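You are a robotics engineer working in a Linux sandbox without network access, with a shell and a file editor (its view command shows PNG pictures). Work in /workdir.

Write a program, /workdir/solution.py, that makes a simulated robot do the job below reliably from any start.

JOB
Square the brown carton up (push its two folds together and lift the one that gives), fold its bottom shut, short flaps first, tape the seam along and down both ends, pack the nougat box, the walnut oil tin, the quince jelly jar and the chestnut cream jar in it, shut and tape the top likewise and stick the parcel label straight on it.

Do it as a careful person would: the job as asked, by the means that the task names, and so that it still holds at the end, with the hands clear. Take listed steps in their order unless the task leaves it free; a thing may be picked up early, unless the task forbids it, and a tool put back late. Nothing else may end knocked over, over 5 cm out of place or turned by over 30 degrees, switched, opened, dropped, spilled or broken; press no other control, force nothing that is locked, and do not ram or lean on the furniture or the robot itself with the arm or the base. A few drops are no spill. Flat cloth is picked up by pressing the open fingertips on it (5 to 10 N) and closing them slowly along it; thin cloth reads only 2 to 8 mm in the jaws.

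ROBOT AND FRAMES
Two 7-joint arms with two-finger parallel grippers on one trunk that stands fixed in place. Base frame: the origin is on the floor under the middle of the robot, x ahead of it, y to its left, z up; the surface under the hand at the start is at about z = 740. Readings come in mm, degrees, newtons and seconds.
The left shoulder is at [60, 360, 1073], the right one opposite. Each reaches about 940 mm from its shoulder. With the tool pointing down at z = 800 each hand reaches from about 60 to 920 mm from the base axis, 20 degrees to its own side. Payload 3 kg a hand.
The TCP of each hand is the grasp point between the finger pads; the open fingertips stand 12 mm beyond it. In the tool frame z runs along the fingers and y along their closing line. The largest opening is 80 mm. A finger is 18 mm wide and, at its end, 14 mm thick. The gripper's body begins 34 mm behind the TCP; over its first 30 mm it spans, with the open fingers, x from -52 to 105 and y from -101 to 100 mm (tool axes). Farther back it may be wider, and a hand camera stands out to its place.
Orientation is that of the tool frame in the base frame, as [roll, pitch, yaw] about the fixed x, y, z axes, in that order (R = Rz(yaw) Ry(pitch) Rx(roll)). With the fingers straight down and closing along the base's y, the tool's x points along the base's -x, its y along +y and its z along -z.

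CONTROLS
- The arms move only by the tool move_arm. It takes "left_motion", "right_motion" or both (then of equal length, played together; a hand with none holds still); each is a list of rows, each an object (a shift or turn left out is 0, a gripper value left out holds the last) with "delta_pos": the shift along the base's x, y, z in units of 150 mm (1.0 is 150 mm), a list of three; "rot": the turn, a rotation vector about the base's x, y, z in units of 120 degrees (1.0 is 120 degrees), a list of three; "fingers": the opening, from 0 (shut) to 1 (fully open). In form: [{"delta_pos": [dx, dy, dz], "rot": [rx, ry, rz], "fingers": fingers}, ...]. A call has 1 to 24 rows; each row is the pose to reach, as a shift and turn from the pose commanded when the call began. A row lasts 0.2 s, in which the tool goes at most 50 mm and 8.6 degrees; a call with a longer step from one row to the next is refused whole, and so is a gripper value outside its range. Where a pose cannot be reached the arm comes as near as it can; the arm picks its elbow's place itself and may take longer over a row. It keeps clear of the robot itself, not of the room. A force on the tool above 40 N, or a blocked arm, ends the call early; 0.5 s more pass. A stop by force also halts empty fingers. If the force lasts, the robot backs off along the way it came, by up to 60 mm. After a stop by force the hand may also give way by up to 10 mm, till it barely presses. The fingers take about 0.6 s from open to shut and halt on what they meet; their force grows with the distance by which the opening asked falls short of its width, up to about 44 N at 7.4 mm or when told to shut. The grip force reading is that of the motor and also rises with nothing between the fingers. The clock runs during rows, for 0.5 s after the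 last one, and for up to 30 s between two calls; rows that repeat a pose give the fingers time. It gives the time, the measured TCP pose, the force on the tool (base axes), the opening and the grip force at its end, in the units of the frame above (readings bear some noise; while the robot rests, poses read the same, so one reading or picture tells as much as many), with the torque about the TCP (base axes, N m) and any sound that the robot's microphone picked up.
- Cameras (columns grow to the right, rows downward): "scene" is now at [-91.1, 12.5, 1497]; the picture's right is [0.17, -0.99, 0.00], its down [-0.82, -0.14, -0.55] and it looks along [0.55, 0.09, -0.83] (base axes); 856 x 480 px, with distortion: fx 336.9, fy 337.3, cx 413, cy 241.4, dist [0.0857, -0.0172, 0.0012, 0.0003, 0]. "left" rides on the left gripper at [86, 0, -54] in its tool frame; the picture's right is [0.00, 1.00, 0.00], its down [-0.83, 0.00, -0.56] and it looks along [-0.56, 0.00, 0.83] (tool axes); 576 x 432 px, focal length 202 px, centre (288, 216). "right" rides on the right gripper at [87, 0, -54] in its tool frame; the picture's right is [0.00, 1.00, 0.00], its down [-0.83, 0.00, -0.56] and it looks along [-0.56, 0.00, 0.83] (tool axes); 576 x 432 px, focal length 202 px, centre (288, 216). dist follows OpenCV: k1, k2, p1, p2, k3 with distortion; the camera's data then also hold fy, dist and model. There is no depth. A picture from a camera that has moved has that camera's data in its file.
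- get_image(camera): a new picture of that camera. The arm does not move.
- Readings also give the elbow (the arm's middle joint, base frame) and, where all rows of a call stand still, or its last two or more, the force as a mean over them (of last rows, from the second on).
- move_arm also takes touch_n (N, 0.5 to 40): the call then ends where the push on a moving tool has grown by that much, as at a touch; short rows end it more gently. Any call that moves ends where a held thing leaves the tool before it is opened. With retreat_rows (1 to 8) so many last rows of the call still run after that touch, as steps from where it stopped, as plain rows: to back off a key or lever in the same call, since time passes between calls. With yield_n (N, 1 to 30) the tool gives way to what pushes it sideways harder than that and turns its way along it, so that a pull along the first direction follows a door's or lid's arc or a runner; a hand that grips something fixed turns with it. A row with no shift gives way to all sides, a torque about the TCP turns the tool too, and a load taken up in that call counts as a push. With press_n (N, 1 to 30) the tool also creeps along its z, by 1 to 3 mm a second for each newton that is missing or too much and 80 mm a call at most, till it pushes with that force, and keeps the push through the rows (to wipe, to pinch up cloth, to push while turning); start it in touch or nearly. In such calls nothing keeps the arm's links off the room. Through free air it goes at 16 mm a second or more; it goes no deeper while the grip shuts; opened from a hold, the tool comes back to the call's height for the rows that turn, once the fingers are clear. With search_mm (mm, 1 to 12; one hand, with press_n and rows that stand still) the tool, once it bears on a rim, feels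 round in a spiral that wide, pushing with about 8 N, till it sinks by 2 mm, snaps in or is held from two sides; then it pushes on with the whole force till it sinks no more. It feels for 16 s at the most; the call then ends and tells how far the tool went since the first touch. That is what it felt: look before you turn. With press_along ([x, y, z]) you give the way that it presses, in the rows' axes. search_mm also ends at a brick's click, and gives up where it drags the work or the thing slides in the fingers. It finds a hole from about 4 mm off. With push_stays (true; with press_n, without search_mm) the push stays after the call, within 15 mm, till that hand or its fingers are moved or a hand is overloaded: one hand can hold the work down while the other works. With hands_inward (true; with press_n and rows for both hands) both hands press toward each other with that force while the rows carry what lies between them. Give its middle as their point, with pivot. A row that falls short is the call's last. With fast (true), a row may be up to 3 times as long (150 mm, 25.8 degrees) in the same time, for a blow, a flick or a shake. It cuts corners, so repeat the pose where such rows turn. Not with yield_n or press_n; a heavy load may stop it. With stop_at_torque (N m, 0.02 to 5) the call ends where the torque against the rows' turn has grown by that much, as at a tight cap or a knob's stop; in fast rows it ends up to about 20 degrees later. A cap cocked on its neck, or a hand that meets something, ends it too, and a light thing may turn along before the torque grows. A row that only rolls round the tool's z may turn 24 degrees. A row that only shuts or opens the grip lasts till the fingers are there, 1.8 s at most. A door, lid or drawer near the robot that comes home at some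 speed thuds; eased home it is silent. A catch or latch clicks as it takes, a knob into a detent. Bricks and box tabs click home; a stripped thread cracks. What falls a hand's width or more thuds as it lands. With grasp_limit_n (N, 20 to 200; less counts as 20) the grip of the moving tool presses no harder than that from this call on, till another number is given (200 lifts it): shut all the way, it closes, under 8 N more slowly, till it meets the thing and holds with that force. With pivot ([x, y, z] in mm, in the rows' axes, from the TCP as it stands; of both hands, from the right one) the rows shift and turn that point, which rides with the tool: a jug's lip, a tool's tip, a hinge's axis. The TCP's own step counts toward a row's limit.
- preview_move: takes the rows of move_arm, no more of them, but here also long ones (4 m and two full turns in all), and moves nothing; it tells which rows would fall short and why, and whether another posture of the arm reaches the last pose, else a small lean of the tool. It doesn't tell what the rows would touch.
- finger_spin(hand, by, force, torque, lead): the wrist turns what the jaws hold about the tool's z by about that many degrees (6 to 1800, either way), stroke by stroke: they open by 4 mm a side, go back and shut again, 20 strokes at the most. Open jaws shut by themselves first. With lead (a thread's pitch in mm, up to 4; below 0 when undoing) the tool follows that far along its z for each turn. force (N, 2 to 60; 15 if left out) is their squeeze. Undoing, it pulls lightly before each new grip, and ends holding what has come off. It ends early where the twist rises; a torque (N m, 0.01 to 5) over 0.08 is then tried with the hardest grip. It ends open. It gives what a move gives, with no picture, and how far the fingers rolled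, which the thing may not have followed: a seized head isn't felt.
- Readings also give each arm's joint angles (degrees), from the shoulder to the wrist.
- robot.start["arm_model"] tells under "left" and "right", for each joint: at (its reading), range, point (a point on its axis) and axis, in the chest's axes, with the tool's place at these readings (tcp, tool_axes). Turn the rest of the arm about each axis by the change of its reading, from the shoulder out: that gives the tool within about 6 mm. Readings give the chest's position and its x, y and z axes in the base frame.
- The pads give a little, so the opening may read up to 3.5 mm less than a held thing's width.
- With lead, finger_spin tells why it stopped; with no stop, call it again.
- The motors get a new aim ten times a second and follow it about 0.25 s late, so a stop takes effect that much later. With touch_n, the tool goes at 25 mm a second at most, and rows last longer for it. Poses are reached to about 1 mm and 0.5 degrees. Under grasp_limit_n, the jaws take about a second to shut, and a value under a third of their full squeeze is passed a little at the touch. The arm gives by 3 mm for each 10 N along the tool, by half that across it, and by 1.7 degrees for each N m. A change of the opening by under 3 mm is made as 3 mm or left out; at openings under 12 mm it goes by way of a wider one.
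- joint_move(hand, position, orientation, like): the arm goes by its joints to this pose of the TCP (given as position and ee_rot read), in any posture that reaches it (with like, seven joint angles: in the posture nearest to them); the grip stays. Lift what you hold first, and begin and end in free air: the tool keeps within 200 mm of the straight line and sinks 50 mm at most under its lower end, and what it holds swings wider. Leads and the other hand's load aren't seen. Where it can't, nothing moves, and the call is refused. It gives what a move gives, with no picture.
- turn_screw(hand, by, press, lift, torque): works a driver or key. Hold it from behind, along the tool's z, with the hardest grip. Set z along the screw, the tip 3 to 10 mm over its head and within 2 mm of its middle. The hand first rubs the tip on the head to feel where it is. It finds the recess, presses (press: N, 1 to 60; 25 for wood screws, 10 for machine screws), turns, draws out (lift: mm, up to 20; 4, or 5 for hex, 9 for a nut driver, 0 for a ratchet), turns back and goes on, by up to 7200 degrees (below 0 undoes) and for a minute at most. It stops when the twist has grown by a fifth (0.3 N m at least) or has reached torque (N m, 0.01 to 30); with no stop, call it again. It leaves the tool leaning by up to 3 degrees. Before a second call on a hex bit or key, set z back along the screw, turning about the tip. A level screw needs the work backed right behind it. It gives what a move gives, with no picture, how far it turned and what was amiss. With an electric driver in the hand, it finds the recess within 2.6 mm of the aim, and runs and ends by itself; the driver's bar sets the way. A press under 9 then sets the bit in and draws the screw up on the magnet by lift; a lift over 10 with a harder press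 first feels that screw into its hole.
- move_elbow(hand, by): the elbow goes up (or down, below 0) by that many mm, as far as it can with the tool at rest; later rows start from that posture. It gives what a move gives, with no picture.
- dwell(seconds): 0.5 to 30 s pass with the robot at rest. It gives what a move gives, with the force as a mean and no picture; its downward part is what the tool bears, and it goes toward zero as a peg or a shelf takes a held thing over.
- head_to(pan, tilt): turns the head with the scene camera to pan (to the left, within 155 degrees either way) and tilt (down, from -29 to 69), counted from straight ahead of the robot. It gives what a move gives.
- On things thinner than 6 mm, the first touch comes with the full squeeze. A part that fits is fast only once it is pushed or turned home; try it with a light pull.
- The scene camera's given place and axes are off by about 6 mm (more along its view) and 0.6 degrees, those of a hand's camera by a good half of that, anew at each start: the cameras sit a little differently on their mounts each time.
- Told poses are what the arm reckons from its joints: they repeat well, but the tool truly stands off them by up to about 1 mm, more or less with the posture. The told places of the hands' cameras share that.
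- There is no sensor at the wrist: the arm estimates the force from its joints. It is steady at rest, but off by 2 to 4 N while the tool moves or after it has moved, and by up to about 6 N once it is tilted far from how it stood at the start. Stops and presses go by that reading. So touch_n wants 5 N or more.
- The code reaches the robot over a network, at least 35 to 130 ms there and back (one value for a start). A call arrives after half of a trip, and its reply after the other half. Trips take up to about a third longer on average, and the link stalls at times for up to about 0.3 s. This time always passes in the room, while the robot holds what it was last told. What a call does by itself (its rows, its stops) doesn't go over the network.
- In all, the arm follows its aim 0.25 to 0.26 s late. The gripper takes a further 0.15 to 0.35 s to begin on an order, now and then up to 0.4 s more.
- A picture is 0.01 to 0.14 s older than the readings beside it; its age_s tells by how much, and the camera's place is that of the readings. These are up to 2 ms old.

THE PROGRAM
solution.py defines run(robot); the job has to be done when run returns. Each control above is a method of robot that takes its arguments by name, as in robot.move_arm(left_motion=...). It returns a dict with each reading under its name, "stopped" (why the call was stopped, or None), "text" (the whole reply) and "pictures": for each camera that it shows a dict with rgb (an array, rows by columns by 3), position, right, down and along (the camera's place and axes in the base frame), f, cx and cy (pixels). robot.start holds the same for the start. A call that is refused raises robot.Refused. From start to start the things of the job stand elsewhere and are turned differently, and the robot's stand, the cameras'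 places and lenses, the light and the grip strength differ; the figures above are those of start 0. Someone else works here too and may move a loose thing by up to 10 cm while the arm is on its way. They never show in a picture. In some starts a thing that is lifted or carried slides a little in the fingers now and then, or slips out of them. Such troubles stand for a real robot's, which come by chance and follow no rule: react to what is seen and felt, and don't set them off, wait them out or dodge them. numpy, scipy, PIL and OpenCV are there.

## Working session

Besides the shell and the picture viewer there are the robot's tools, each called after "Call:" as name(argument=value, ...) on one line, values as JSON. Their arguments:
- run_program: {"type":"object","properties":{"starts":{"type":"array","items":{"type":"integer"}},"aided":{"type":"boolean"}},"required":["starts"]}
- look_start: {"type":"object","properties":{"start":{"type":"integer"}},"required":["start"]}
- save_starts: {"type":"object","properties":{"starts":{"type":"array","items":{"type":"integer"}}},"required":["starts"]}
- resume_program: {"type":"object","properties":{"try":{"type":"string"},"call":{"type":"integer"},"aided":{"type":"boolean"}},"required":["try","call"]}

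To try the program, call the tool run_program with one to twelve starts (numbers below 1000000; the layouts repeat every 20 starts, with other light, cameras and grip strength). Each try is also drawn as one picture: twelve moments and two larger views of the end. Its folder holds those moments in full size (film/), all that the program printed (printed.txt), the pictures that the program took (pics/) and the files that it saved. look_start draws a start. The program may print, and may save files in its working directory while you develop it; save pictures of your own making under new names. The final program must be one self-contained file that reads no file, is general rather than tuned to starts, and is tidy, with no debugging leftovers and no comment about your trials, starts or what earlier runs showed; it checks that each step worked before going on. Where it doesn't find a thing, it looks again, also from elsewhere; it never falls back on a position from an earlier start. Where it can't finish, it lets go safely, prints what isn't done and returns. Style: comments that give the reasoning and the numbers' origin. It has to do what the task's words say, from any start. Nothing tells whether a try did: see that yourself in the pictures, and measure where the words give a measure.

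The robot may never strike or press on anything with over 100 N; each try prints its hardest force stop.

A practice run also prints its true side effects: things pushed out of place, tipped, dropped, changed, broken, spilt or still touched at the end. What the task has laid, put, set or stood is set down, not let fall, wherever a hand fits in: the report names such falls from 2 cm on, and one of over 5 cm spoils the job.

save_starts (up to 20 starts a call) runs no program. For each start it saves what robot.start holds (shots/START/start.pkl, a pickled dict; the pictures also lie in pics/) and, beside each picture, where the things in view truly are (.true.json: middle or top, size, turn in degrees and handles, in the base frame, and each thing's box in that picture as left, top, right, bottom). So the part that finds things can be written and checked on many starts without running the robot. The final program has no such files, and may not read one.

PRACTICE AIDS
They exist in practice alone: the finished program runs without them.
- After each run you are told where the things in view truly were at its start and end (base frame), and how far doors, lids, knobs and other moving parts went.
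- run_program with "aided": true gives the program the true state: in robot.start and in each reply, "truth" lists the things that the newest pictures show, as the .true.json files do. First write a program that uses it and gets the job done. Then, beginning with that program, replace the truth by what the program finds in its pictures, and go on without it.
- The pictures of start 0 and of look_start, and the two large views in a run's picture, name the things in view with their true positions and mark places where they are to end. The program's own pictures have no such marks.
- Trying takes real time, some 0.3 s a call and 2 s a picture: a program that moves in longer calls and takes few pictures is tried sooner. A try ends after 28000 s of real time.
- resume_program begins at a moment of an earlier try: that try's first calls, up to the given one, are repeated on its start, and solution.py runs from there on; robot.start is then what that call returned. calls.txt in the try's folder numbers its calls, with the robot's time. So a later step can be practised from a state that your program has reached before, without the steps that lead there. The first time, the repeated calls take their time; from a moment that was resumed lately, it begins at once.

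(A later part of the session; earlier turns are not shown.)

```bash
cd /workdir && for f in g0 e2 e13 e15 e17 f4 p4; do echo "#### $f"; cat dev/$f.py; done
```

```text
#### g0
def edge(H,n,a,k): return H+n*(-76*sind(a)+3.5*cosd(a))+Z*(76*cosd(a)+3.5*sind(a)-k)
GRIP=vec(-35,-17,3); ROLLER=vec(141.5,-49.5,0); TG=turn(Y,-25)@frame(-Z,X)
def gunpose(roller,travel,psi):
    w=np.cross(-Z,-travel); G=turn(np.cross(Z,travel),psi)@np.column_stack([-Z,-travel,w])
    return roller+G@(GRIP-ROLLER),G@TG
def gl(b,tag):
    T=truth(b.reply); g=T.get('red tape gun'); tr(b,tag)
    p,R=b.pose('right'); G=R@TG.T
    note('       gun',g and G.T@(vec(*g['centre'])-p)+GRIP,g and G.T@(vec(*g['handles'][0])-p)+GRIP,'T',np.round(b.reply['right_ft_torque'],2)*10,[n for n in T if 'tape' in n and 'gun' not in n])
#### e2
def run(robot):
    b=Bot(robot)
    g=truth(robot.start)['red tape gun']; log(g)
    hp=np.array(g['handles'][0]); 
    Rg=rot(Z,g['yaw'])@DOWN
    b.go(right=(hp+Z*150,Rg)); b.pic('right')
    b.go(right=(hp,Rg),step=20); tr(b,'at')
    b.pic('right')
    b.last=robot.move_arm(right_motion=[{'fingers':0}]); tr(b,'shut')
    b.go(right=(hp+Z*60,Rg),step=10); tr(b,'lift'); log(b.last['right_ft_torque'],truth(b.last).get('red tape gun'))
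    b.pic('right')
    b.go(right=(hp+Z*60-Y*190+X*60,Rg),step=20)
    b.go(right=(hp+Z*2-Y*190+X*60,Rg),step=10); tr(b,'set')
    b.last=robot.move_arm(right_motion=[{'fingers':1}])
    b.go(right=(hp+Z*150-Y*190+X*60,Rg))
    b.go(right=(A(485,-200,900),DOWN))
    b.go(right=(A(485,-200,775),DOWN))
    b.go(right=(A(485,-200,750),DOWN),step=3,touch_n=6); tr(b,'touch')
    p=b.cmd['right'][0]-Z*2
    b.go(right=(p,DOWN)); tr(b,'press')
    b.go(right=(p-Y*110,DOWN),step=10); tr(b,'drag')
    b.go(right=(p-Y*110+Z*200,DOWN)); tr(b,'up')
    b.pic('scene');tr(b,'pic',b.img)
#### e13
def run(robot):
    b=Bot(robot)
    c=A(484,-222,742);u=rot(Z,-89)@X; v=np.cross(Z,u)
    B=c+110*u; B[2]=743.5
    L=c-110*u; L[2]=740
    I=np.interp; W=45
    def right(t,k=None,gap=None):
        a=np.radians(t); tau=I(t,[10,30],[20,25]); ta=np.radians(tau)
        if k is None: k=0
        if gap is None: gap=I(t,[60,78],[1,-3])
        Cu,Cz=150*np.cos(a),150*np.sin(a); oz=Cz+3.5+gap-W*np.sin(ta)
        E=[(Cu+3.5*np.sin(a),Cz-3.5*np.cos(a)),(Cu,Cz+3.5)]
        ou=max([eu-(ez-oz)*np.tan(ta) for eu,ez in E if ez>oz]+[Cu+(oz-Cz)/np.tan(a)+3.5/np.sin(a)]*int(oz<E[0][1] and t>30))
        R=rot(v,tau)@frame(-Z,-v)
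        side=np.sign(R[:,1]@u)
        return B+u*(ou-k)+Z*oz-R@A(0,side*W/2,12),R
    def left(t,k=None):
        if k is None: k=I(t,[6,10,14,20,30,50],[11,8,5,3,1,-1])
        lean=I(t,[30,70],[0,27]); R=rot(-v,lean)@frame(-Z,-u)
        return L+u*k+Z*(1+18*np.sin(np.radians(lean)))-R@A(-9,0,12),R
    up=lambda P,d:(P[0]+d,P[1])
    def side(t,k=None):
        a=np.radians(t); d=u*np.cos(a)+Z*np.sin(a); n=u*np.sin(a)-Z*np.cos(a)
        if k is None: k=I(t,[6,10,14,20,30,40],[11,8,5,3,1,0])
        R=rot(v,-3)@frame(-Z,u)
        return B+d*150+3.5*n-u*k-R@A(-9,0,I(t,[2,6],[8.5,6])),R
    def left0(t,k=None):
        if k is None: k=I(t,[6,10,14,20,30,50],[11,8,5,3,1,0])
        return left(0,k)
    b.go(left=up(left0(2,-15),Z*100),right=up(side(2,-15),Z*100),fingers={'left':0,'right':0})
    b.go(left=left0(2,-15),right=side(2,-15),step=15)
    b.go(left=left0(2),right=side(2),step=3)
    for t in (6,10,14,20,30,40,50,58):
        b.go(left=left(t),right=side(t),step=4,turn=3)
    tr(b,'top %.1f'%th(b))
    for t in (50,40,30,20,12):
        b.go(left=left(t,-1),right=side(t,-1),step=6,turn=3); log('ease',t,th(b))
    b.go(right=up(side(12),u*20+Z*70),step=15); tr(b,'rest %.1f'%th(b))
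    b.go(right=up(right(10,-4),Z*70),fingers={'right':W})
    b.go(right=right(10,-4),step=6); tr(b,'notch %.1f'%th(b))
    for t in (10,20,30,40,50,60,70,78):
        b.go(left=left(t,-1),right=right(t),step=4,turn=3)
        if t in(10,40,78): tr(b,'arc %d %.1f'%(t,th(b)))
    if th(b)<60: return
    b.go(left=up(left(78),-u*10),step=5);tr(b,'left off %.1f'%th(b))
    b.go(left=up(left(78),-u*10+Z*200))
    b.go(left=up(left(0),-u*150+Z*250))
    for t in (85,92,100,110,120,130):
        b.go(right=right(t),step=4);tr(b,'arc %d %.1f'%(t,th(b)))
    b.pic('scene')
    for t in (120,110,100,90,80,70):
        b.go(right=right(t,0,-1),step=5);tr(b,'back %d %.1f'%(t,th(b)))
        if t==100:
            b.go(right=right(t,0,6),step=2);tr(b,'lifted %d %.1f'%(t,th(b)))
        if t<=100: b.go(right=right(t,0,6),step=2);log('   ',th(b))
    b.go(right=up(right(70),u*40+Z*100));tr(b,'off %.1f'%th(b))
    b.last=robot.dwell(seconds=10);tr(b,'dwell %.1f'%th(b))
    b.pic('scene')
#### e15
def run(robot):
    b=Bot(robot)
    c=A(484,-222,742);u=rot(Z,-89)@X; v=np.cross(Z,u)
    B=c+110*u; B[2]=743.5
    L=c-110*u; L[2]=740
    I=np.interp; W=45
    def right(t,k=None,gap=None):
        a=np.radians(t); tau=I(t,[10,30],[20,25]); ta=np.radians(tau)
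        if k is None: k=0
        if gap is None: gap=I(t,[68,80,95,130],[1,-7,-5,-3])
        Cu,Cz=150*np.cos(a),150*np.sin(a); oz=Cz+3.5+gap-W*np.sin(ta)
        E=[(Cu+3.5*np.sin(a),Cz-3.5*np.cos(a)),(Cu,Cz+3.5)]
        ou=max([eu-(ez-oz)*np.tan(ta) for eu,ez in E if ez>oz]+[Cu+(oz-Cz)/np.tan(a)+3.5/np.sin(a)]*int(oz<E[0][1] and t>30))
        R=rot(v,tau)@frame(-Z,-v)
        side=np.sign(R[:,1]@u)
        return B+u*(ou-k)+Z*oz-R@A(0,side*W/2,12),R
    def left(t,k=None):
        if k is None: k=I(t,[6,10,14,20,30,50],[11,8,5,3,1,-1])
        lean=I(t,[30,70,82],[0,27,37]); R=rot(-v,lean)@frame(-Z,-u)
        return L+u*k+Z*(1+max(18*np.sin(np.radians(lean)),10+(lean-30)*1.9))-R@A(-9,0,12),R
    up=lambda P,d:(P[0]+d,P[1])
    def side(t,k=None):
        a=np.radians(t); d=u*np.cos(a)+Z*np.sin(a); n=u*np.sin(a)-Z*np.cos(a)
        if k is None: k=I(t,[6,10,14,20,30,40],[11,8,5,3,1,0])
        R=rot(v,-3)@frame(-Z,u)
        return B+d*150+3.5*n-u*k-R@A(-9,0,I(t,[2,6],[8.5,6])),R
    def left0(t,k=None):
        if k is None: k=I(t,[6,10,14,20,30,50],[11,8,5,3,1,0])
        return left(0,k)
    b.cmd['right']=right(10,-4); b.cmd['left']=left(12,-1)
    b.go(left=left(70,-12),step=4,turn=3); b.go(left=left(70,-1),step=4)
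    for t in (10,20,30,40,50,60,70,75,80):
        b.go(right=right(t),step=4,turn=3)
        if t>60: tr(b,'arc %d %.1f'%(t,th(b)))
    if th(b)<60: return
    b.go(left=up(left(70),-u*10),step=1.5);tr(b,'left off %.1f'%th(b))
    b.go(left=up(left(70),-u*10+Z*200))
    b.go(left=up(left(0),-u*150+Z*250))
    for t in (86,92,100,110,120,130):
        b.go(right=right(t),step=4);tr(b,'arc %d %.1f'%(t,th(b)))
        if th(b)<60: return
    b.pic('scene')
    for t in (120,110,100,90,80,70,60,50):
        b.go(right=right(t,0,-4),step=5);tr(b,'back %d %.1f'%(t,th(b)))
    b.go(right=up(right(50),u*20+Z*80),step=4);tr(b,'off %.1f'%th(b))
    b.last=robot.dwell(seconds=10);tr(b,'dwell %.1f'%th(b))
    b.pic('scene')
#### e17
def run(robot):
    b=Bot(robot)
    c=A(484,-222,742);u=rot(Z,-89)@X; v=np.cross(Z,u)
    B=c+110*u; B[2]=743.5
    L=c-110*u; L[2]=740
    I=np.interp; W=45
    def right(t,k=None,gap=None):
        a=np.radians(t); tau=I(t,[10,30,110,150],[20,25,25,10]); ta=np.radians(tau)
        if k is None: k=0
        if gap is None: gap=I(t,[68,80,95,130],[1,-7,-5,-3])
        Cu,Cz=150*np.cos(a),150*np.sin(a); oz=Cz+3.5+gap-W*np.sin(ta)
        E=[(Cu+3.5*np.sin(a),Cz-3.5*np.cos(a)),(Cu,Cz+3.5)]
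        ou=max([eu-(ez-oz)*np.tan(ta) for eu,ez in E if ez>oz]+[Cu+(oz-Cz)/np.tan(a)+3.5/np.sin(a)]*int(oz<E[0][1] and t>30))
        R=rot(v,tau)@frame(-Z,-v)
        side=np.sign(R[:,1]@u)
        return B+u*(ou-k)+Z*oz-R@A(0,side*W/2,12),R
    def left(t,k=None):
        if k is None: k=I(t,[6,10,14,20,30,50],[11,8,5,3,1,-1])
        lean=I(t,[30,70,82],[0,27,37]); R=rot(-v,lean)@frame(-Z,-u)
        return L+u*k+Z*(1+max(18*np.sin(np.radians(lean)),10+(lean-30)*1.9))-R@A(-9,0,12),R
    up=lambda P,d:(P[0]+d,P[1])
    def side(t,k=None):
        a=np.radians(t); d=u*np.cos(a)+Z*np.sin(a); n=u*np.sin(a)-Z*np.cos(a)
        if k is None: k=I(t,[6,10,14,20,30,40],[11,8,5,3,1,0])
        R=rot(v,-3)@frame(-Z,u)
        return B+d*150+3.5*n-u*k-R@A(-9,0,I(t,[2,6],[8.5,6])),R
    def left0(t,k=None):
        if k is None: k=I(t,[6,10,14,20,30,50],[11,8,5,3,1,0])
        return left(0,k)
    b.cmd['right']=right(110)
    def arc(a,z,gap):
        n=int(abs(z-a)/2)+1
        b.play({'right':[right(t,0,gap) for t in np.linspace(a,z,n+1)[1:]]})
    arc(110,131,-2.5); b.last=robot.dwell(seconds=25); o=['top %.1f'%th(b)]
    arc(131,80,-3.5); o.append('%.1f'%th(b))
    for g in (-1,1,4):
        b.go(right=right(80,0,g),step=1); o.append('%.1f'%th(b))
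    for d in (2,4,6,8,11,14):
        b.go(right=right(80-d,0,4),step=1.5); o.append('%.1f'%th(b))
    tr(b,' '.join(o))
    b.go(right=up(right(66),u*20+Z*80),step=8)
    b.pic('scene'); b.last=b.img
    c,uu,w,t=carton(b); log(c,uu,w,t)
    c0=c+Z*12
    S=lambda c,az,k:dict(left=squeeze(c,u,-1,az,k),right=squeeze(c,u,1,az,k))
    U=lambda D,d:{h:up(P,d) for h,P in D.items()}
    b.go(**U(S(c0,30,-30),Z*150),fingers={'left':40,'right':40}); b.show()
    b.go(**S(c0,30,-30)); tr(b,'pre')
    b.go(**S(c0,30,4),step=4); tr(b,'squeezed %.1f'%th(b)); log(b.last['left_ft_force'])
    b.go(**S(c0+Z*90,30,4),step=10); tr(b,'lifted')
    b.go(**S(c0+Z*90,-60,4),turn=4); tr(b,'turned'); log(carton(b)); b.pic('scene')
    b.go(**S(A(c[0]+12,c[1],866),-60,4),step=5); tr(b,'down');log(carton(b))
    b.go(**S(A(c[0]+12,c[1],866),-60,-30),step=3); tr(b,'released');log(carton(b),flaps(b,'top'),flaps(b,'bottom'))
    b.go(**U(S(A(c[0]+12,c[1],866),-60,-60),Z*30))
    b.go(**U(S(A(c[0]+12,c[1],866),0,-150),Z*150)); b.pic('scene'); b.last=b.img; log(carton(b),flaps(b,'top'),flaps(b,'bottom')); b.show()
#### f4
def run(robot):
    b=boot(robot,69)
    if 'dry' in str(type(robot)).lower(): c=vec(486.5,-243,817); t=77
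    else: c=true_box(b); t=th(b)
    u=turn(Z,-89)@X; w=np.cross(Z,u); d=u*cosd(t)+Z*sind(t)
    edge=c+w*127; edge[2]=740
    mid=c-u*111.7-w*(123-13)+d*15
    R=frame(w*cosd(22)-d*sind(22),d)
    def at(a,lift=0):
        Q=turn(u,-a); return edge+Q@(mid-edge)+Z*lift-w*205*a/90,Q@R
    pre=shifted(at(0),-R[:,2]*45)
    arc=[at(a,1*(0<a<90)) for a in np.linspace(0,90,19)]
    b.prepare(right=[(vec(450,-600,CLEAR),leaning(-X))]); b.prepare(fingers=30,left=[pre]+arc)
    b.move(left=pre); b.move(left=arc[0],step=10); b.picture('left')
    note(b.grip('left',0)); tr(b,'pinched')
    for i in range(3,19,3):
        b.move(left=arc[i-2:i+1],swing=4); tr(b,'a%d'%(i*5))
    b.grip('left',30); tr(b,'open')
    b.move(left=shifted(arc[-1],-arc[-1][1][:,2]*50),step=10); b.rise('left'); tr(b,'up')
    check(b,'up'); b.picture('scene')
#### p4
def tp(b,tag):
    T=truth(b.reply); f=T.get('brown carton')
    note(tag,'#%d'%b.robot.n,flaps(b).split('/')[1],f and (f['centre'],f['yaw'],f['tilt']),'L',b.force('left').round(),'R',b.force('right').round(),[k for k in b.reply['text'].split('\n') if 'hear' in k])
def where(b):
    T=truth(b.robot.get_image(camera='scene')); KNOWN.update(T); f=T['brown carton']; u=turn(Z,f['yaw'])@X
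    c=vec(*f['centre'])-np.cross(Z,u)*76.8; c[2]=792.3; return c,-u
def park(b,hand): b.prepare(**{hand:[(vec(450,300 if hand=='left' else -600,CLEAR),leaning(-X))]})
def feel(b,hand,pose,d,newtons,back=4,most=7):
    b.move(**{hand:shifted(pose,-d*back)},step=5); f0=b.force(hand); fs=[]
    for k in np.arange(-back+1.5,most,1.):
        b.move(**{hand:shifted(pose,d*k)}); f=-(b.force(hand)-f0)@d; fs.append(round(f,1))
        if f>=newtons: break
    note('  feel',k,vec(*fs)); return d*k
def run(robot):
    try: main(boot(robot))
    except Exception: note(traceback.format_exc()[-400:])
def main(b):
    c,u=where(b); v=np.cross(Z,u)
    def play(hand,way,tag):
        b.move(**{hand:at_height(way[0],1000 if hand=='right' else 945)}); b.move(**{hand:shifted(way[0],Z*15)}); d=feel(b,hand,way[0],-Z,5); 
        way=[shifted(p,d*max(0,1-i/8)) for i,p in enumerate(way)]
        b.move(**{hand:way[1:4]},step=4); b.move(**{hand:way[4:9]},step=4); tp(b,tag);  b.move(**{hand:way[9:]},step=4); tp(b,tag)
    R=leaning(-v,v,20)
    short=lambda s:[place(edge(c+u*110*s+Z*47,u*s,a,0)-u*s*3+v*0,R,(-9,0,12)) for a in range(0,111,5)]
    b.prepare(fingers=0,right=short(1)+short(-1))
    for s in (1,-1): w=short(s); play('right',w,'short'); b.move(right=w[:9:-1]+[at_height(w[10],1000)],step=12); tp(b,'rest')
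    b.picture('right')
    def hold(al,h,roll):
        Q=turn(v,-roll)@R
        return place(c+v*2-u*(110-76*sind(al)+9)+Z*(47+76*cosd(al)+3.5*sind(al)+h),Q,(-9,54*np.sign(Q[:,1]@-u),12))
    b.move(right=hold(54,20,14),fingers=80); tp(b,'over'); b.move(right=[hold(54,0,14),hold(62,0,14),hold(70,0,14)],step=5); tp(b,'half')
    b.move(right=place(c+v*2+Z*50.5,R,(-9,0,12)),step=5,swing=3); tp(b,'held')
    def long_(s,a0):
        n=v*s; out=unit(n+u*s); R=leaning(out,out,33); H=c+u*88*s+n*75+Z*51; way=[]
        for a in list(np.linspace(a0,45,8))+[55,65,75,85,90]:
            along,normal=Z*cosd(a)-n*sind(a),n*cosd(a)+Z*sind(a)
            spot=tip(R,0,-n-Z*2)
            way.append(place(H+along*74+normal*3.5,R,spot*(0,1,1)) if a<50 else place(H+along*np.interp(a,[55,90],[67,60])+normal*3.5,R,spot))
        return [shifted(way[0],u*s*200+Z*60),shifted(way[0],Z*20+n*10)]+way+[shifted(way[-1],-Z*2)]
    f=long_(-1,-26); b.prepare(fingers=0,left=f); b.move(left=f[:2])
    for i,j in((2,3),(3,6),(6,11)): b.move(left=f[i:j],step=5); tp(b,'front')
    b.move(right=shifted(b.aim['right'],Z*100+v*30),step=15); b.move(left=f[11:],step=4); tp(b,'f90'); b.move(right=shifted(b.aim['right'],u*150+Z*50))
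    k=long_(1,-14); b.prepare(fingers=0,right=k); b.move(right=k[:2])
    for i,j in((2,3),(3,6),(6,11),(11,20)): b.move(right=k[i:j],step=5); tp(b,'back')
    b.move(left=f[:8:-1],right=k[:8:-1],step=8); b.move(left=shifted(f[9],Z*40),right=shifted(k[9],Z*40)); b.move(left=f[0],right=k[0]); tp(b,'off'); park(b,'left'); b.rise('right'); check(b,'four'); b.picture('scene')
    c,u=where(b); v=np.cross(Z,u)
    g=vec(*KNOWN['red tape gun']['centre']) if 'red tape gun' in KNOWN else vec(575,-715,769); G=turn(Z,10)
    pick=(g+G@GRIP,G@TG)
    b.prepare(fingers=60,right=[pick]); b.move(right=shifted(pick,Z*40)); b.move(right=pick,step=10)
    note(b.grip('right',0)); b.move(right=shifted(pick,Z*30),step=8); b.move(right=at_height(pick,1000),step=20); b.rise('right')
    P=lambda s,z,psi=-35:gunpose(c+Z*(54.5+z)-u*s,-u,psi)
    way=[P(-170,80),P(-150,-60),P(-126,-60),P(-126,12),P(110,12),P(110,120)]
    b.prepare(right=way); gl(b,'over'); b.move(right=way[0])
    RL=leaning(u,-u,30); hold=place(c-u*70+Z*54.5,RL,tip(RL))
    b.prepare(fingers=60,left=[shifted(hold,-u*150+Z*80),hold]); b.move(left=shifted(hold,Z*70)); b.move(left=shifted(hold,Z*3),step=8); tp(b,'hold')
    b.move(left=shifted(hold,-Z*6),step=2); tp(b,'hold'); b.S.update(c=c,u=u); check(b,'ready')
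    p,R=b.pose('right'); G=R@TG.T; g=truth(b.reply)['red tape gun']; w0,w1=[(G.T@(vec(*x)-p)+GRIP)[2] for x in(g['centre'],g['handles'][0])]; off=w0+(w0-w1)*141.5/93; note('off',off)
    P=lambda s,z,psi=-35:gunpose(c+Z*(54.5+z)-u*s+v*off,-u,psi)
    b.move(right=P(-150,-60),step=20); d=feel(b,'right',P(-125.5,-60),-u,5,6,10); gl(b,'touch')
    for z in (-40,-20,-4): b.move(right=shifted(P(-125.5,z),d-u),step=4); gl(b,'z%d'%z)
    b.move(right=[P(-132,-2),P(-130,20),P(-108,20)],step=6); gl(b,'corner'); d=feel(b,'right',P(-108,12),-Z,5,6,10)
    for x in (-80,-50,-20,10): b.move(right=shifted(P(x,11),d),step=5); gl(b,'x%d'%x)
    b.picture('scene'); b.picture('left')
    b.move(left=shifted(b.aim['left'],Z*25-u*10),step=8); b.move(left=shifted(b.aim['left'],Z*60-u*250))
    for x in (50,100): b.move(right=shifted(P(x,11),d),step=5); gl(b,'x%d'%x)
    b.move(right=P(100,130),step=15); gl(b,'up'); b.move(right=P(-300,130)); b.picture('scene'); b.picture('right'); check(b,'strip')
```

```bash
cd /workdir && for f in p6 h6 h8 p1 p2 p3 p7; do echo "#### $f"; cat dev/$f.py; done
```

```text
#### p6
def tp(b,tag):
    T=truth(b.reply); f=T.get('brown carton'); l=T.get('parcel label'); fd=T.get('label feeder')
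    note(tag,'#%d'%b.robot.n,flaps(b).split('/')[1],f and (f['centre'],f['yaw']),l and (l['centre'],l['yaw'],l['tilt'],l['size'],l['foot_top_z']),'L',b.force('left').round(),'R',b.force('right').round(),[k for k in b.reply['text'].split('\n') if 'hear' in k])
def where(b):
    T=truth(b.robot.get_image(camera='scene')); KNOWN.update(T); f=T['brown carton']; u=turn(Z,f['yaw'])@X
    c=vec(*f['centre'])-np.cross(Z,u)*76.8; c[2]=792.3; return c,(u if u[1]<0 else -u)
def park(b,hand): b.prepare(**{hand:[(vec(450,300 if hand=='left' else -600,CLEAR),leaning(-X))]})
def feel(b,hand,pose,d,newtons,back=4,most=7):
    b.move(**{hand:shifted(pose,-d*back)},step=5); f0=b.force(hand); fs=[]
    for k in np.arange(-back+1.5,most,1.5):
        b.move(**{hand:shifted(pose,d*k)}); f=-(b.force(hand)-f0)@d; fs.append('%.1f'%f+'r'*('rip' in b.reply['text']))
        if f>=newtons: break
    note('  feel',k,*fs); return d*k
def shift(b,c,n,half,to,by,top):
    ways={}
    for hand,s in (('left',1),('right',-1)):
        R=leaning(n*s,n*s,10); p=c+s*n*half; p[2]=top-32
        p0=place(p,R,(-9,0,12)); w=[shifted(p0,n*s*20+Z*80),shifted(p0,n*s*20),shifted(p0,-n*s*1.5)]
        for k in range(1,7):
            Q=turn(Z,by*k/6); w.append((c+(to-c)*k/6+Q@(w[2][0]-c),Q@R))
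        w+=[shifted(w[-1],Q@n*s*15),shifted(w[-1],Q@n*s*15+Z*80)]; ways[hand]=w
    b.prepare(fingers=80,**ways)
    for i,j,step in ((0,1,45),(1,2,20),(2,3,4),(3,9,10),(9,11,20)):
        b.move(step=step,swing=4,**{h:w[i:j] for h,w in ways.items()})
def run(robot):
    try: main(boot(robot))
    except Exception: note(traceback.format_exc()[-400:])
def main(b):
    c,u=where(b); shift(b,c,-u,113.5,vec(520,-210,c[2]),30,847); b.rise('left','right'); park(b,'left'); park(b,'right'); c,u=where(b); v=np.cross(Z,u); note(c,u*100)
    g=vec(*KNOWN['red tape gun']['centre']) if 'red tape gun' in KNOWN else vec(575,-715,769); G=turn(Z,10)
    pick=(g+G@GRIP,G@TG)
    RL=leaning(u,-u,25); top=c-u*80+Z*54.5
    def hold(a,h,roll):
        Q=turn(u,roll)@RL
        return place(top+v*(75-76*sind(a)+3.5*cosd(a)+3)+Z*(76*cosd(a)+h-4),Q,(-9,40*np.sign(Q[:,1]@v),12))
    flat=place(top,RL,(-9,0,12))
    way=[hold(28,25,14),hold(28,-12,14),hold(46,-8,14),shifted(flat,Z*25),flat]
    note(way[0][1][:,1])
    b.prepare(fingers=80,left=[shifted(way[0],-u*100+Z*50)]+way); b.move(left=way[0])
    for p in way[1:]: b.move(left=p,step=5,swing=3); tp(b,'hold')
    feel(b,'left',flat,-Z,12,0,9); tp(b,'held'); b.picture('scene')
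    b.prepare(fingers=60,right=[pick]); b.move(right=shifted(pick,Z*40)); b.move(right=pick,step=10)
    note(b.grip('right',0)); b.move(right=shifted(pick,Z*30),step=8); b.move(right=at_height(pick,1000),step=20); b.rise('right')
    P=lambda s,z,psi=-35:gunpose(c+Z*(54.5+z)-u*s,-u,psi)
    way=[P(-170,80),P(-150,-60),P(-126,-60),P(-126,12),P(-110,12,-15),P(30,12,-15),P(30,120,-15)]
    b.prepare(right=way); b.move(right=way[0]); b.S.update(c=c,u=u); gl(b,'over'); check(b,'ready')
    p,R=b.pose('right'); G=R@TG.T; g=truth(b.reply)['red tape gun']; w0,w1=[(G.T@(vec(*x)-p)+GRIP)[2] for x in(g['centre'],g['handles'][0])]; off=w0+(w0-w1)*141.5/93; note('off',off)
    P=lambda s,z,psi=-35:gunpose(c+Z*(54.5+z)-u*s+v*off,-u,psi)
    b.move(right=P(-150,-60),step=20); d=feel(b,'right',P(-125.5,-60),-u,5,6,10); gl(b,'touch')
    for z in (-40,-20,-4): b.move(right=shifted(P(-125.5,z),d-u),step=4); gl(b,'z%d'%z)
    b.move(right=[P(-132,-2),P(-130,20),P(-108,20,-15)],step=6); gl(b,'corner'); d=feel(b,'right',P(-108,12,-15),-Z,6,6,8)
    for x in (-70,-20,25): b.move(right=shifted(P(x,12,-15),d),step=5); gl(b,'x%d'%x)
    b.move(right=P(15,130,-15),step=15); gl(b,'up'); b.move(right=P(-300,130))
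    b.move(left=shifted(b.aim['left'],Z*25),step=8); tp(b,'off'); park(b,'left'); b.picture('scene')
    b.prepare(right=[pick]); b.move(right=shifted(pick,Z*40)); b.move(right=shifted(pick,Z*1),step=4); gl(b,'down'); b.grip('right',60); b.rise('right'); check(b,'strip')
    R=leaning(u,u,10); lk=(c+u*200+Z*130,R); b.prepare(right=[lk]); b.move(right=lk); b.picture('right'); park(b,'right')
    R=frame(X*cosd(35)-Z*sind(35),-Y); pin=place(vec(548+16,110,815),R)
    way=[shifted(pin,-X*50+Z*10),pin,shifted(pin,-X*90+Z*40)]
    b.prepare(fingers=40,left=way); b.move(left=way[0]); b.picture('left'); b.move(left=pin,step=8); tp(b,'at'); check(b,'atlabel'); note(b.grip('left',0)); tp(b,'pinched'); b.picture('left')
    for k in (10,30,60,90): b.move(left=shifted(pin,-X*k+Z*k*.4),step=5); tp(b,'pull%d'%k)
    b.picture('left'); b.picture('scene'); check(b,'label')
#### h6
def quarter(b,c,u,h0,h1,contact,K=5,g=48):
    """rolls the top away from the robot; contact: offset from the walls' centre at the start"""
    def S(a,k,lift):
        Q=turn(u,-a); mid=vec(*c[:2],740+h0*cosd(a)+h1*sind(a)+lift); o={}
        for hand,s in (('left',-1),('right',1)):
            out=u*s; R=Q@turn(u,45 if s<0 else 30)@leaning(-X,out,g); o[hand]=place(mid+Q@contact+out*(113.5-k),R,tip(R,80,-out))
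        return o
    steps=[S(0,-20,0),S(0,-3,0),S(0,K,0),S(0,K,5)]+[S(a,K,5) for a in range(10,91,10)]+[S(90,K,0),S(90,-20,0)]
    W=lambda i,j:{h:[s[h] for s in steps[i:j]] for h in HANDS}
    b.prepare(fingers=80,**W(0,99))
    for i,j,step in ((0,1,45),(1,2,8),(2,3,2),(3,4,3),(4,7,12),(7,10,12),(10,13,12),(13,14,3),(14,15,6)):
        b.move(step=step,swing=5,**W(i,j)); tr(b,'q%d'%j)
    b.rise('left','right')
def run(robot):
    b=boot(robot)
    c,u=vec(508,-247,866),turn(Z,-91)@X
    quarter(b,c,u,126,78.5,vec(0,0,0)); check(b,'lying'); b.picture('scene')
    quarter(b,c,u,78.5,54.5,-X*25+Z*20); check(b,'upright'); b.picture('scene')
#### h8
def tp(b,tag):
    T=truth(b.reply); f=T.get('brown carton'); note(tag,flaps(b).split('/')[1],f and (f['centre'],f['yaw'],f['tilt']),'L',b.force('left').round(),'R',b.force('right').round(),[k for k in b.reply['text'].split('\n') if 'hear' in k])
def run(robot):
    b=boot(robot)
    c,u=vec(508.5,-247,740),turn(Z,-91)@X; v=np.cross(Z,u)
    RL=leaning(-v,-u,0); hold=(c-u*111.7+Z*(177-12),leaning(-v,-v,20))
    def arc(s,a,r=58):
        R=leaning(u,u,15); n=v*s
        return place(c+u*50+n*(75+r*sind(a))+Z*(105+r*cosd(a)),R,tip(R,0,n-Z))
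    way=lambda s:[shifted(arc(s,-10),Z*50)]+[arc(s,a) for a in range(-10,101,10)]
    b.prepare(left=[hold],right=way(1)+way(-1)[:1]+way(-1)) if 0 else None
    b.prepare(right=[(vec(500,-500,CLEAR),leaning(u))])
    b.prepare(fingers=30,left=[hold]); b.move(left=shifted(hold,Z*40)); b.move(left=hold,step=10); b.grip('left',0); b.move(left=shifted(hold,-Z*4),step=2); tp(b,'held')
    b.prepare(fingers=0,right=[shifted(way(1)[0],u*200)]+way(1)+way(-1)[:1]+way(-1))
    for s in (1,-1):
        w=way(s); b.move(right=at_height(w[0],1000)); b.move(right=w[0]); b.move(right=w[1],step=15)
        for i in (2,5,8,11): b.move(right=w[i:i+3],step=8); tp(b,'a%d'%min(100,i*10))
        b.move(right=[w[8],w[5],w[2],w[0]],step=15); tp(b,'rest')
    b.move(right=shifted(w[0],u*200+Z*100)); b.move(left=hold,step=2); b.grip('left',30); b.rise('left','right'); tp(b,'end'); check(b,'splayed'); b.picture('scene')
#### p1
def tp(b,tag,name=None):
    T=truth(b.reply); f=T.get('brown carton'); g=T.get(name)
    note(tag,'#%d'%b.robot.n,flaps(b).split('/')[1],f and (f['centre'],f['yaw'],f['tilt']),g and (g['centre'],g['yaw'],g['tilt']),'L',b.force('left').round(),'R',b.force('right').round(),[k for k in b.reply['text'].split('\n') if 'hear' in k])
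def where(b):
    T=truth(b.robot.get_image(camera='scene')); KNOWN.update(T); f=T['brown carton']; u=turn(Z,f['yaw'])@X
    c=vec(*f['centre'])-np.cross(Z,u)*76.8; c[2]=740; return c,u
def run(robot):
    b=boot(robot)
    c,u=vec(506.5,-246.5,740),turn(Z,-91)@X; v=np.cross(Z,u)
    R=leaning(u,u,35); p=place(c+u*113.5+Z*30,R,(-9,0,12))
    way=[shifted(p,u*25+Z*50),shifted(p,u*10),shifted(p,-u*75),shifted(p,-u*40+Z*40),shifted(p,u*40+Z*150)]
    b.prepare(left=[(vec(450,200,CLEAR),leaning(-X))])
    b.prepare(fingers=80,right=[shifted(way[0],u*60+Z*100)]+way); b.move(right=[shifted(way[0],u*60+Z*100)]+way[:2]); b.move(right=way[2],step=12); b.move(right=way[3:]); 
    b.prepare(right=[(vec(450,-600,CLEAR),leaning(-X))])
    c,u=where(b); note(c,u); u=-u; v=np.cross(Z,u); b.S.update(c=c,u=u); check(b,'pushed')
    def pack(name,g,along,w,top,depth,lam,off,slot,cam,floor,drop):
        R=leaning(along,-along,lam); pick=(vec(*g[:2],top-depth+12)+along*off,R)
        Rp=leaning(cam,-cam,lam); put=(slot+cam*off+Z*(floor-740+pick[0][2]-740+drop),Rp)
        b.prepare(fingers=w+22,left=[shifted(pick,Z*50),pick]); b.move(left=shifted(pick,Z*50)); b.move(left=pick,step=10); tp(b,'at',name)
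        note('w',b.grip('left',0,grasp_limit_n=20)); b.move(left=shifted(pick,Z*70),step=15); tp(b,'lift',name)
        b.prepare(left=[shifted(put,Z*150),put]); b.move(left=shifted(put,Z*150)); tp(b,'over',name)
        for z in (60,30,15,5,0): b.move(left=shifted(put,Z*z),step=10); tp(b,'z%d'%z,name)
        b.picture('scene')
        b.grip('left',w+14); tp(b,'open',name); b.move(left=shifted(put,Z*150),step=15); tp(b,'out',name); b.picture('left'); check(b,name.split()[0])
    pack('nougat box',(549,222),turn(Z,-14)@X,45,774,14,12,22,c-v*28,v,744,4)
    pack('walnut oil tin',(487,105),turn(Z,-118)@X,36,807,30,15,0,c+v*45,v,744,3)
    pack('quince jelly jar',(373,29),-X,52,802,14,0,0,c-u*56,u,748,8)
    pack('chestnut cream jar',(436,193),-X,52,802,14,0,0,c+u*56,-u,748,8)
    b.rise('left'); b.picture('scene')
#### p2
def tp(b,tag,name=None):
    T=truth(b.reply); f=T.get('brown carton'); g=T.get(name)
    note(tag,'#%d'%b.robot.n,flaps(b).split('/')[1],f and (f['centre'],f['yaw'],f['tilt']),g and (g['centre'],g['yaw'],g['tilt']),'L',b.force('left').round(),[k for k in b.reply['text'].split('\n') if 'hear' in k])
def run(robot):
    b=boot(robot)
    c,u=b.S['c'],b.S['u']; v=np.cross(Z,u)
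    lk=look(vec(300,170,850),vec(400,80,775),up=-Z)
    lk=look(vec(300,150,860),vec(400,80,775),up=Z)
    try:
        b.prepare(fingers=80,left=[lk]); b.move(left=lk); b.picture('left')
    except Exception as e: note(e)
    def pack(name,g,along,w,top,depth,lam,off,slot,cam,floor,drop,force):
        R=leaning(along,-along,lam); pick=(vec(*g[:2],top-depth+12)+along*off,R)
        Rp=leaning(cam,-cam,lam); put=(slot+cam*off+Z*(floor-740+pick[0][2]-740+drop),Rp)
        b.prepare(fingers=w+22,left=[shifted(pick,Z*50),pick]); b.move(left=shifted(pick,Z*50)); b.picture('left'); b.move(left=pick,step=10); tp(b,'at',name)
        note('w',b.grip('left',0,grasp_limit_n=force)); b.move(left=shifted(pick,Z*70),step=15); tp(b,'lift',name)
        b.prepare(left=[shifted(put,Z*150),put]); b.move(left=shifted(put,Z*150)); tp(b,'over',name)
        for z in (30,15,8,4,0): b.move(left=shifted(put,Z*z),step=10); tp(b,'z%d'%z,name)
        b.grip('left',w+14); tp(b,'open',name); b.move(left=shifted(put,Z*150),step=15); tp(b,'out',name); b.picture('left'); check(b,name.split()[0])
    pack('chestnut cream jar',(436,193),X,52,802,14,0,0,c+u*56,-u,748,6,200)
    pack('walnut oil tin',(412,92),turn(Z,-118+180)@X,36,807,32,15,0,c+v*45,v,744,3,30)
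    pack('quince jelly jar',(373,29),Y,52,802,14,0,0,c-u*56,u,748,6,200)
    b.rise('left'); b.picture('scene')
#### p3
def tp(b,tag):
    T=truth(b.reply); f=T.get('brown carton')
    note(tag,'#%d'%b.robot.n,flaps(b).split('/')[1],f and (f['centre'],f['yaw'],f['tilt']),'L',b.force('left').round(),'R',b.force('right').round(),[k for k in b.reply['text'].split('\n') if 'hear' in k])
def where(b):
    T=truth(b.robot.get_image(camera='scene')); KNOWN.update(T); f=T['brown carton']; u=turn(Z,f['yaw'])@X
    c=vec(*f['centre'])-np.cross(Z,u)*76.8; c[2]=794; return c,-u
def park(b,hand): b.prepare(**{hand:[(vec(450,300 if hand=='left' else -600,CLEAR),leaning(-X))]})
def run(robot):
    b=boot(robot); park(b,'left')
    c,u=where(b); v=np.cross(Z,u)
    hold=(c-u*111.7+Z*(123-12),leaning(-v,-v,20)); R=leaning(u,u,15)
    def at(s,h,z): return place(c+u*50+v*s*(75+h)+Z*(51+z),R,tip(R,0,-v*s-Z))
    way=lambda s:[at(s,75,110),at(s,75,35),at(s,40,42),at(s,3,55)]+[at(s,3-58*sind(a),58*cosd(a)) for a in (15,30,45)]+[at(s,10,60),at(s,30,110)]
    b.prepare(fingers=30,left=[hold]); b.move(left=shifted(hold,Z*40)); b.move(left=hold,step=10); b.grip('left',0); b.move(left=shifted(hold,-Z*4),step=2); tp(b,'held')
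    b.prepare(fingers=0,right=[shifted(way(1)[0],u*200)]+way(1)+way(-1))
    for s in (1,-1):
        w=way(s); b.move(right=[at_height(b.aim['right'],1000),at_height(w[0],1000),w[0]]); b.move(right=w[1],step=15)
        for i in (2,3,6): b.move(right=w[(i if i<6 else 4):i+1],step=8); tp(b,'a%d'%i)
        b.move(right=w[7:],step=15); tp(b,'rest')
    b.move(right=shifted(w[-1],u*200+Z*100)); b.move(left=hold,step=2); b.grip('left',30); park(b,'left'); tp(b,'end'); check(b,'unsplayed')
    c,u=where(b); v=np.cross(Z,u)
    K=lambda a:np.interp(a,[0,15,30],[1.5,1.5,0])
    def play(hand,way,tag):
        b.move(**{hand:at_height(way[0],1000)}); b.move(**{hand:way[0]}); b.move(**{hand:way[1]},step=3); tp(b,'touch')
        b.move(**{hand:way[2:10]},step=4); tp(b,tag);  b.move(**{hand:way[10:]},step=4); tp(b,tag)
    R=leaning(-v,v,20)
    short=lambda s:[place(edge(c+u*110*s+Z*47,u*s,a,k)-u*s*3+v*10,R,(-9,0,12)) for a,k in [(0,-15)]+[(a,K(a)) for a in range(0,106,5)]]
    b.prepare(fingers=0,right=short(1)+short(-1))
    for s in (1,-1): w=short(s); play('right',w,'short'); b.move(right=w[:9:-1]+[at_height(w[10],1000)],step=12)
    hold=place(c+v*15+Z*50.5,R,(-9,0,12))
    b.move(right=shifted(hold,Z*75),fingers=80); tp(b,'over'); b.move(right=hold,step=5); tp(b,'held')
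    out=unit(-u-v); RL=leaning(out,out,30)
    way=[place(edge(c-u*75-v*75+Z*51,-v,a,k)-v*np.interp(a,[30,90],[0,22]),RL,(-9,0,12)) for a,k in [(0,-15)]+[(a,K(a)) for a in range(0,91,5)]]
    far=shifted(way[0],-u*200+Z*40)
    b.prepare(fingers=0,left=[far]+way); b.move(left=far); play('left',way,'front')
    b.rise('right'); b.move(left=way[:6:-1],step=8); b.move(left=[way[0],far]); tp(b,'L off'); park(b,'left')
    R=leaning(-v,v,12)
    way=[place(edge(c+u*20+v*75+Z*51,v,a,k)+v*np.interp(a,[0,30,90],[0,3,14]),R) for a,k in [(0,-15)]+[(a,K(a)) for a in range(0,89,4)]]
    b.move(right=at_height(way[0],CLEAR),fingers=0); play('right',way,'back'); b.move(right=way[:8:-1],step=8); b.rise('right'); tp(b,'off'); check(b,'four'); b.picture('scene')
#### p7
def tp(b,tag):
    T=truth(b.reply); f=T.get('brown carton'); l=T.get('parcel label'); fd=T.get('label feeder')
    note(tag,'#%d'%b.robot.n,flaps(b).split('/')[1],f and (f['centre'],f['yaw']),l and (l['centre'],l['yaw'],l['tilt'],l['size'],l['foot_top_z']),'L',b.force('left').round(),'R',b.force('right').round(),[k for k in b.reply['text'].split('\n') if 'hear' in k])
def where(b):
    T=truth(b.robot.get_image(camera='scene')); KNOWN.update(T); f=T['brown carton']; u=turn(Z,f['yaw'])@X
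    c=vec(*f['centre'])-np.cross(Z,u)*76.8; c[2]=792.3; return c,(u if u[1]<0 else -u)
def park(b,hand): b.park(hand)
def feel(b,hand,pose,d,newtons,back=4,most=7):
    b.move(**{hand:shifted(pose,-d*back)},step=5); f0=b.force(hand); fs=[]
    for k in np.arange(-back+1.5,most,1.5):
        b.move(**{hand:shifted(pose,d*k)}); f=-(b.force(hand)-f0)@d; fs.append('%.1f'%f+'r'*('rip' in b.reply['text']))
        if f>=newtons: break
    note('  feel',k,*fs); return d*k
def shift(b,c,n,half,to,by,top):
    ways={}
    for hand,s in (('left',1),('right',-1)):
        R=leaning(n*s,n*s,10); p=c+s*n*half; p[2]=top-32
        p0=place(p,R,(-9,0,12)); w=[shifted(p0,n*s*20+Z*80),shifted(p0,n*s*20),shifted(p0,-n*s*1.5)]
        for k in range(1,7):
            Q=turn(Z,by*k/6); w.append((c+(to-c)*k/6+Q@(w[2][0]-c),Q@R))
        w+=[shifted(w[-1],Q@n*s*15),shifted(w[-1],Q@n*s*15+Z*80)]; ways[hand]=w
    b.prepare(fingers=80,**ways)
    for i,j,step in ((0,1,45),(1,2,20),(2,3,4),(3,9,10),(9,11,20)):
        b.move(step=step,swing=4,**{h:w[i:j] for h,w in ways.items()})
def run(robot):
    try: main(boot(robot))
    except Exception: note(traceback.format_exc()[-400:])
def main(b):
    c,u=where(b); v=np.cross(Z,u); top=c+Z*54.5-v*37
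    R0=b.aim['left'][1]; p=48
    R=frame(u*cosd(p)-Z*sind(p),-v)
    note(R0[:,1],R[:,1])
    L=lambda s,h:place(top+u*s+Z*h,R)
    way=[L(-5,120),L(-5,66),L(-5,58),L(-5,52),L(-9,46),L(-13,40)]
    b.prepare(loaded=True,left=way+[L(-60,45)]); b.move(left=way[0]); tp(b,'over'); b.picture('left')
    for w in way[1:]: b.move(left=w,step=4); tp(b,'down')
    b.picture('left')
    RR=leaning(-u,u,35); RR=leaning(u,u,25)
    Pp=lambda s,h,dv=0:place(top+u*s+Z*h+v*dv,RR,(9,0,12))
    b.prepare(fingers=14,right=[Pp(150,100),Pp(46,0)]); b.move(right=[Pp(150,100),Pp(46,20)]); feel(b,'right',Pp(46,0),-Z,8,4,8); tp(b,'pressed'); b.picture('left'); check(b,'pressed')
    b.grip('left',16); tp(b,'open'); b.picture('left')
    for s,h in ((-25,40),(-40,40),(-60,45),(-120,80)): b.move(left=L(s,h),step=4); tp(b,'back')
    b.picture('left'); park(b,'left')
    for s in (20,0,-20,-40): b.move(right=Pp(s,-3),step=4); tp(b,'stroke')
    b.move(right=Pp(-40,50),step=8); tp(b,'off'); park(b,'right'); b.picture('scene')
```

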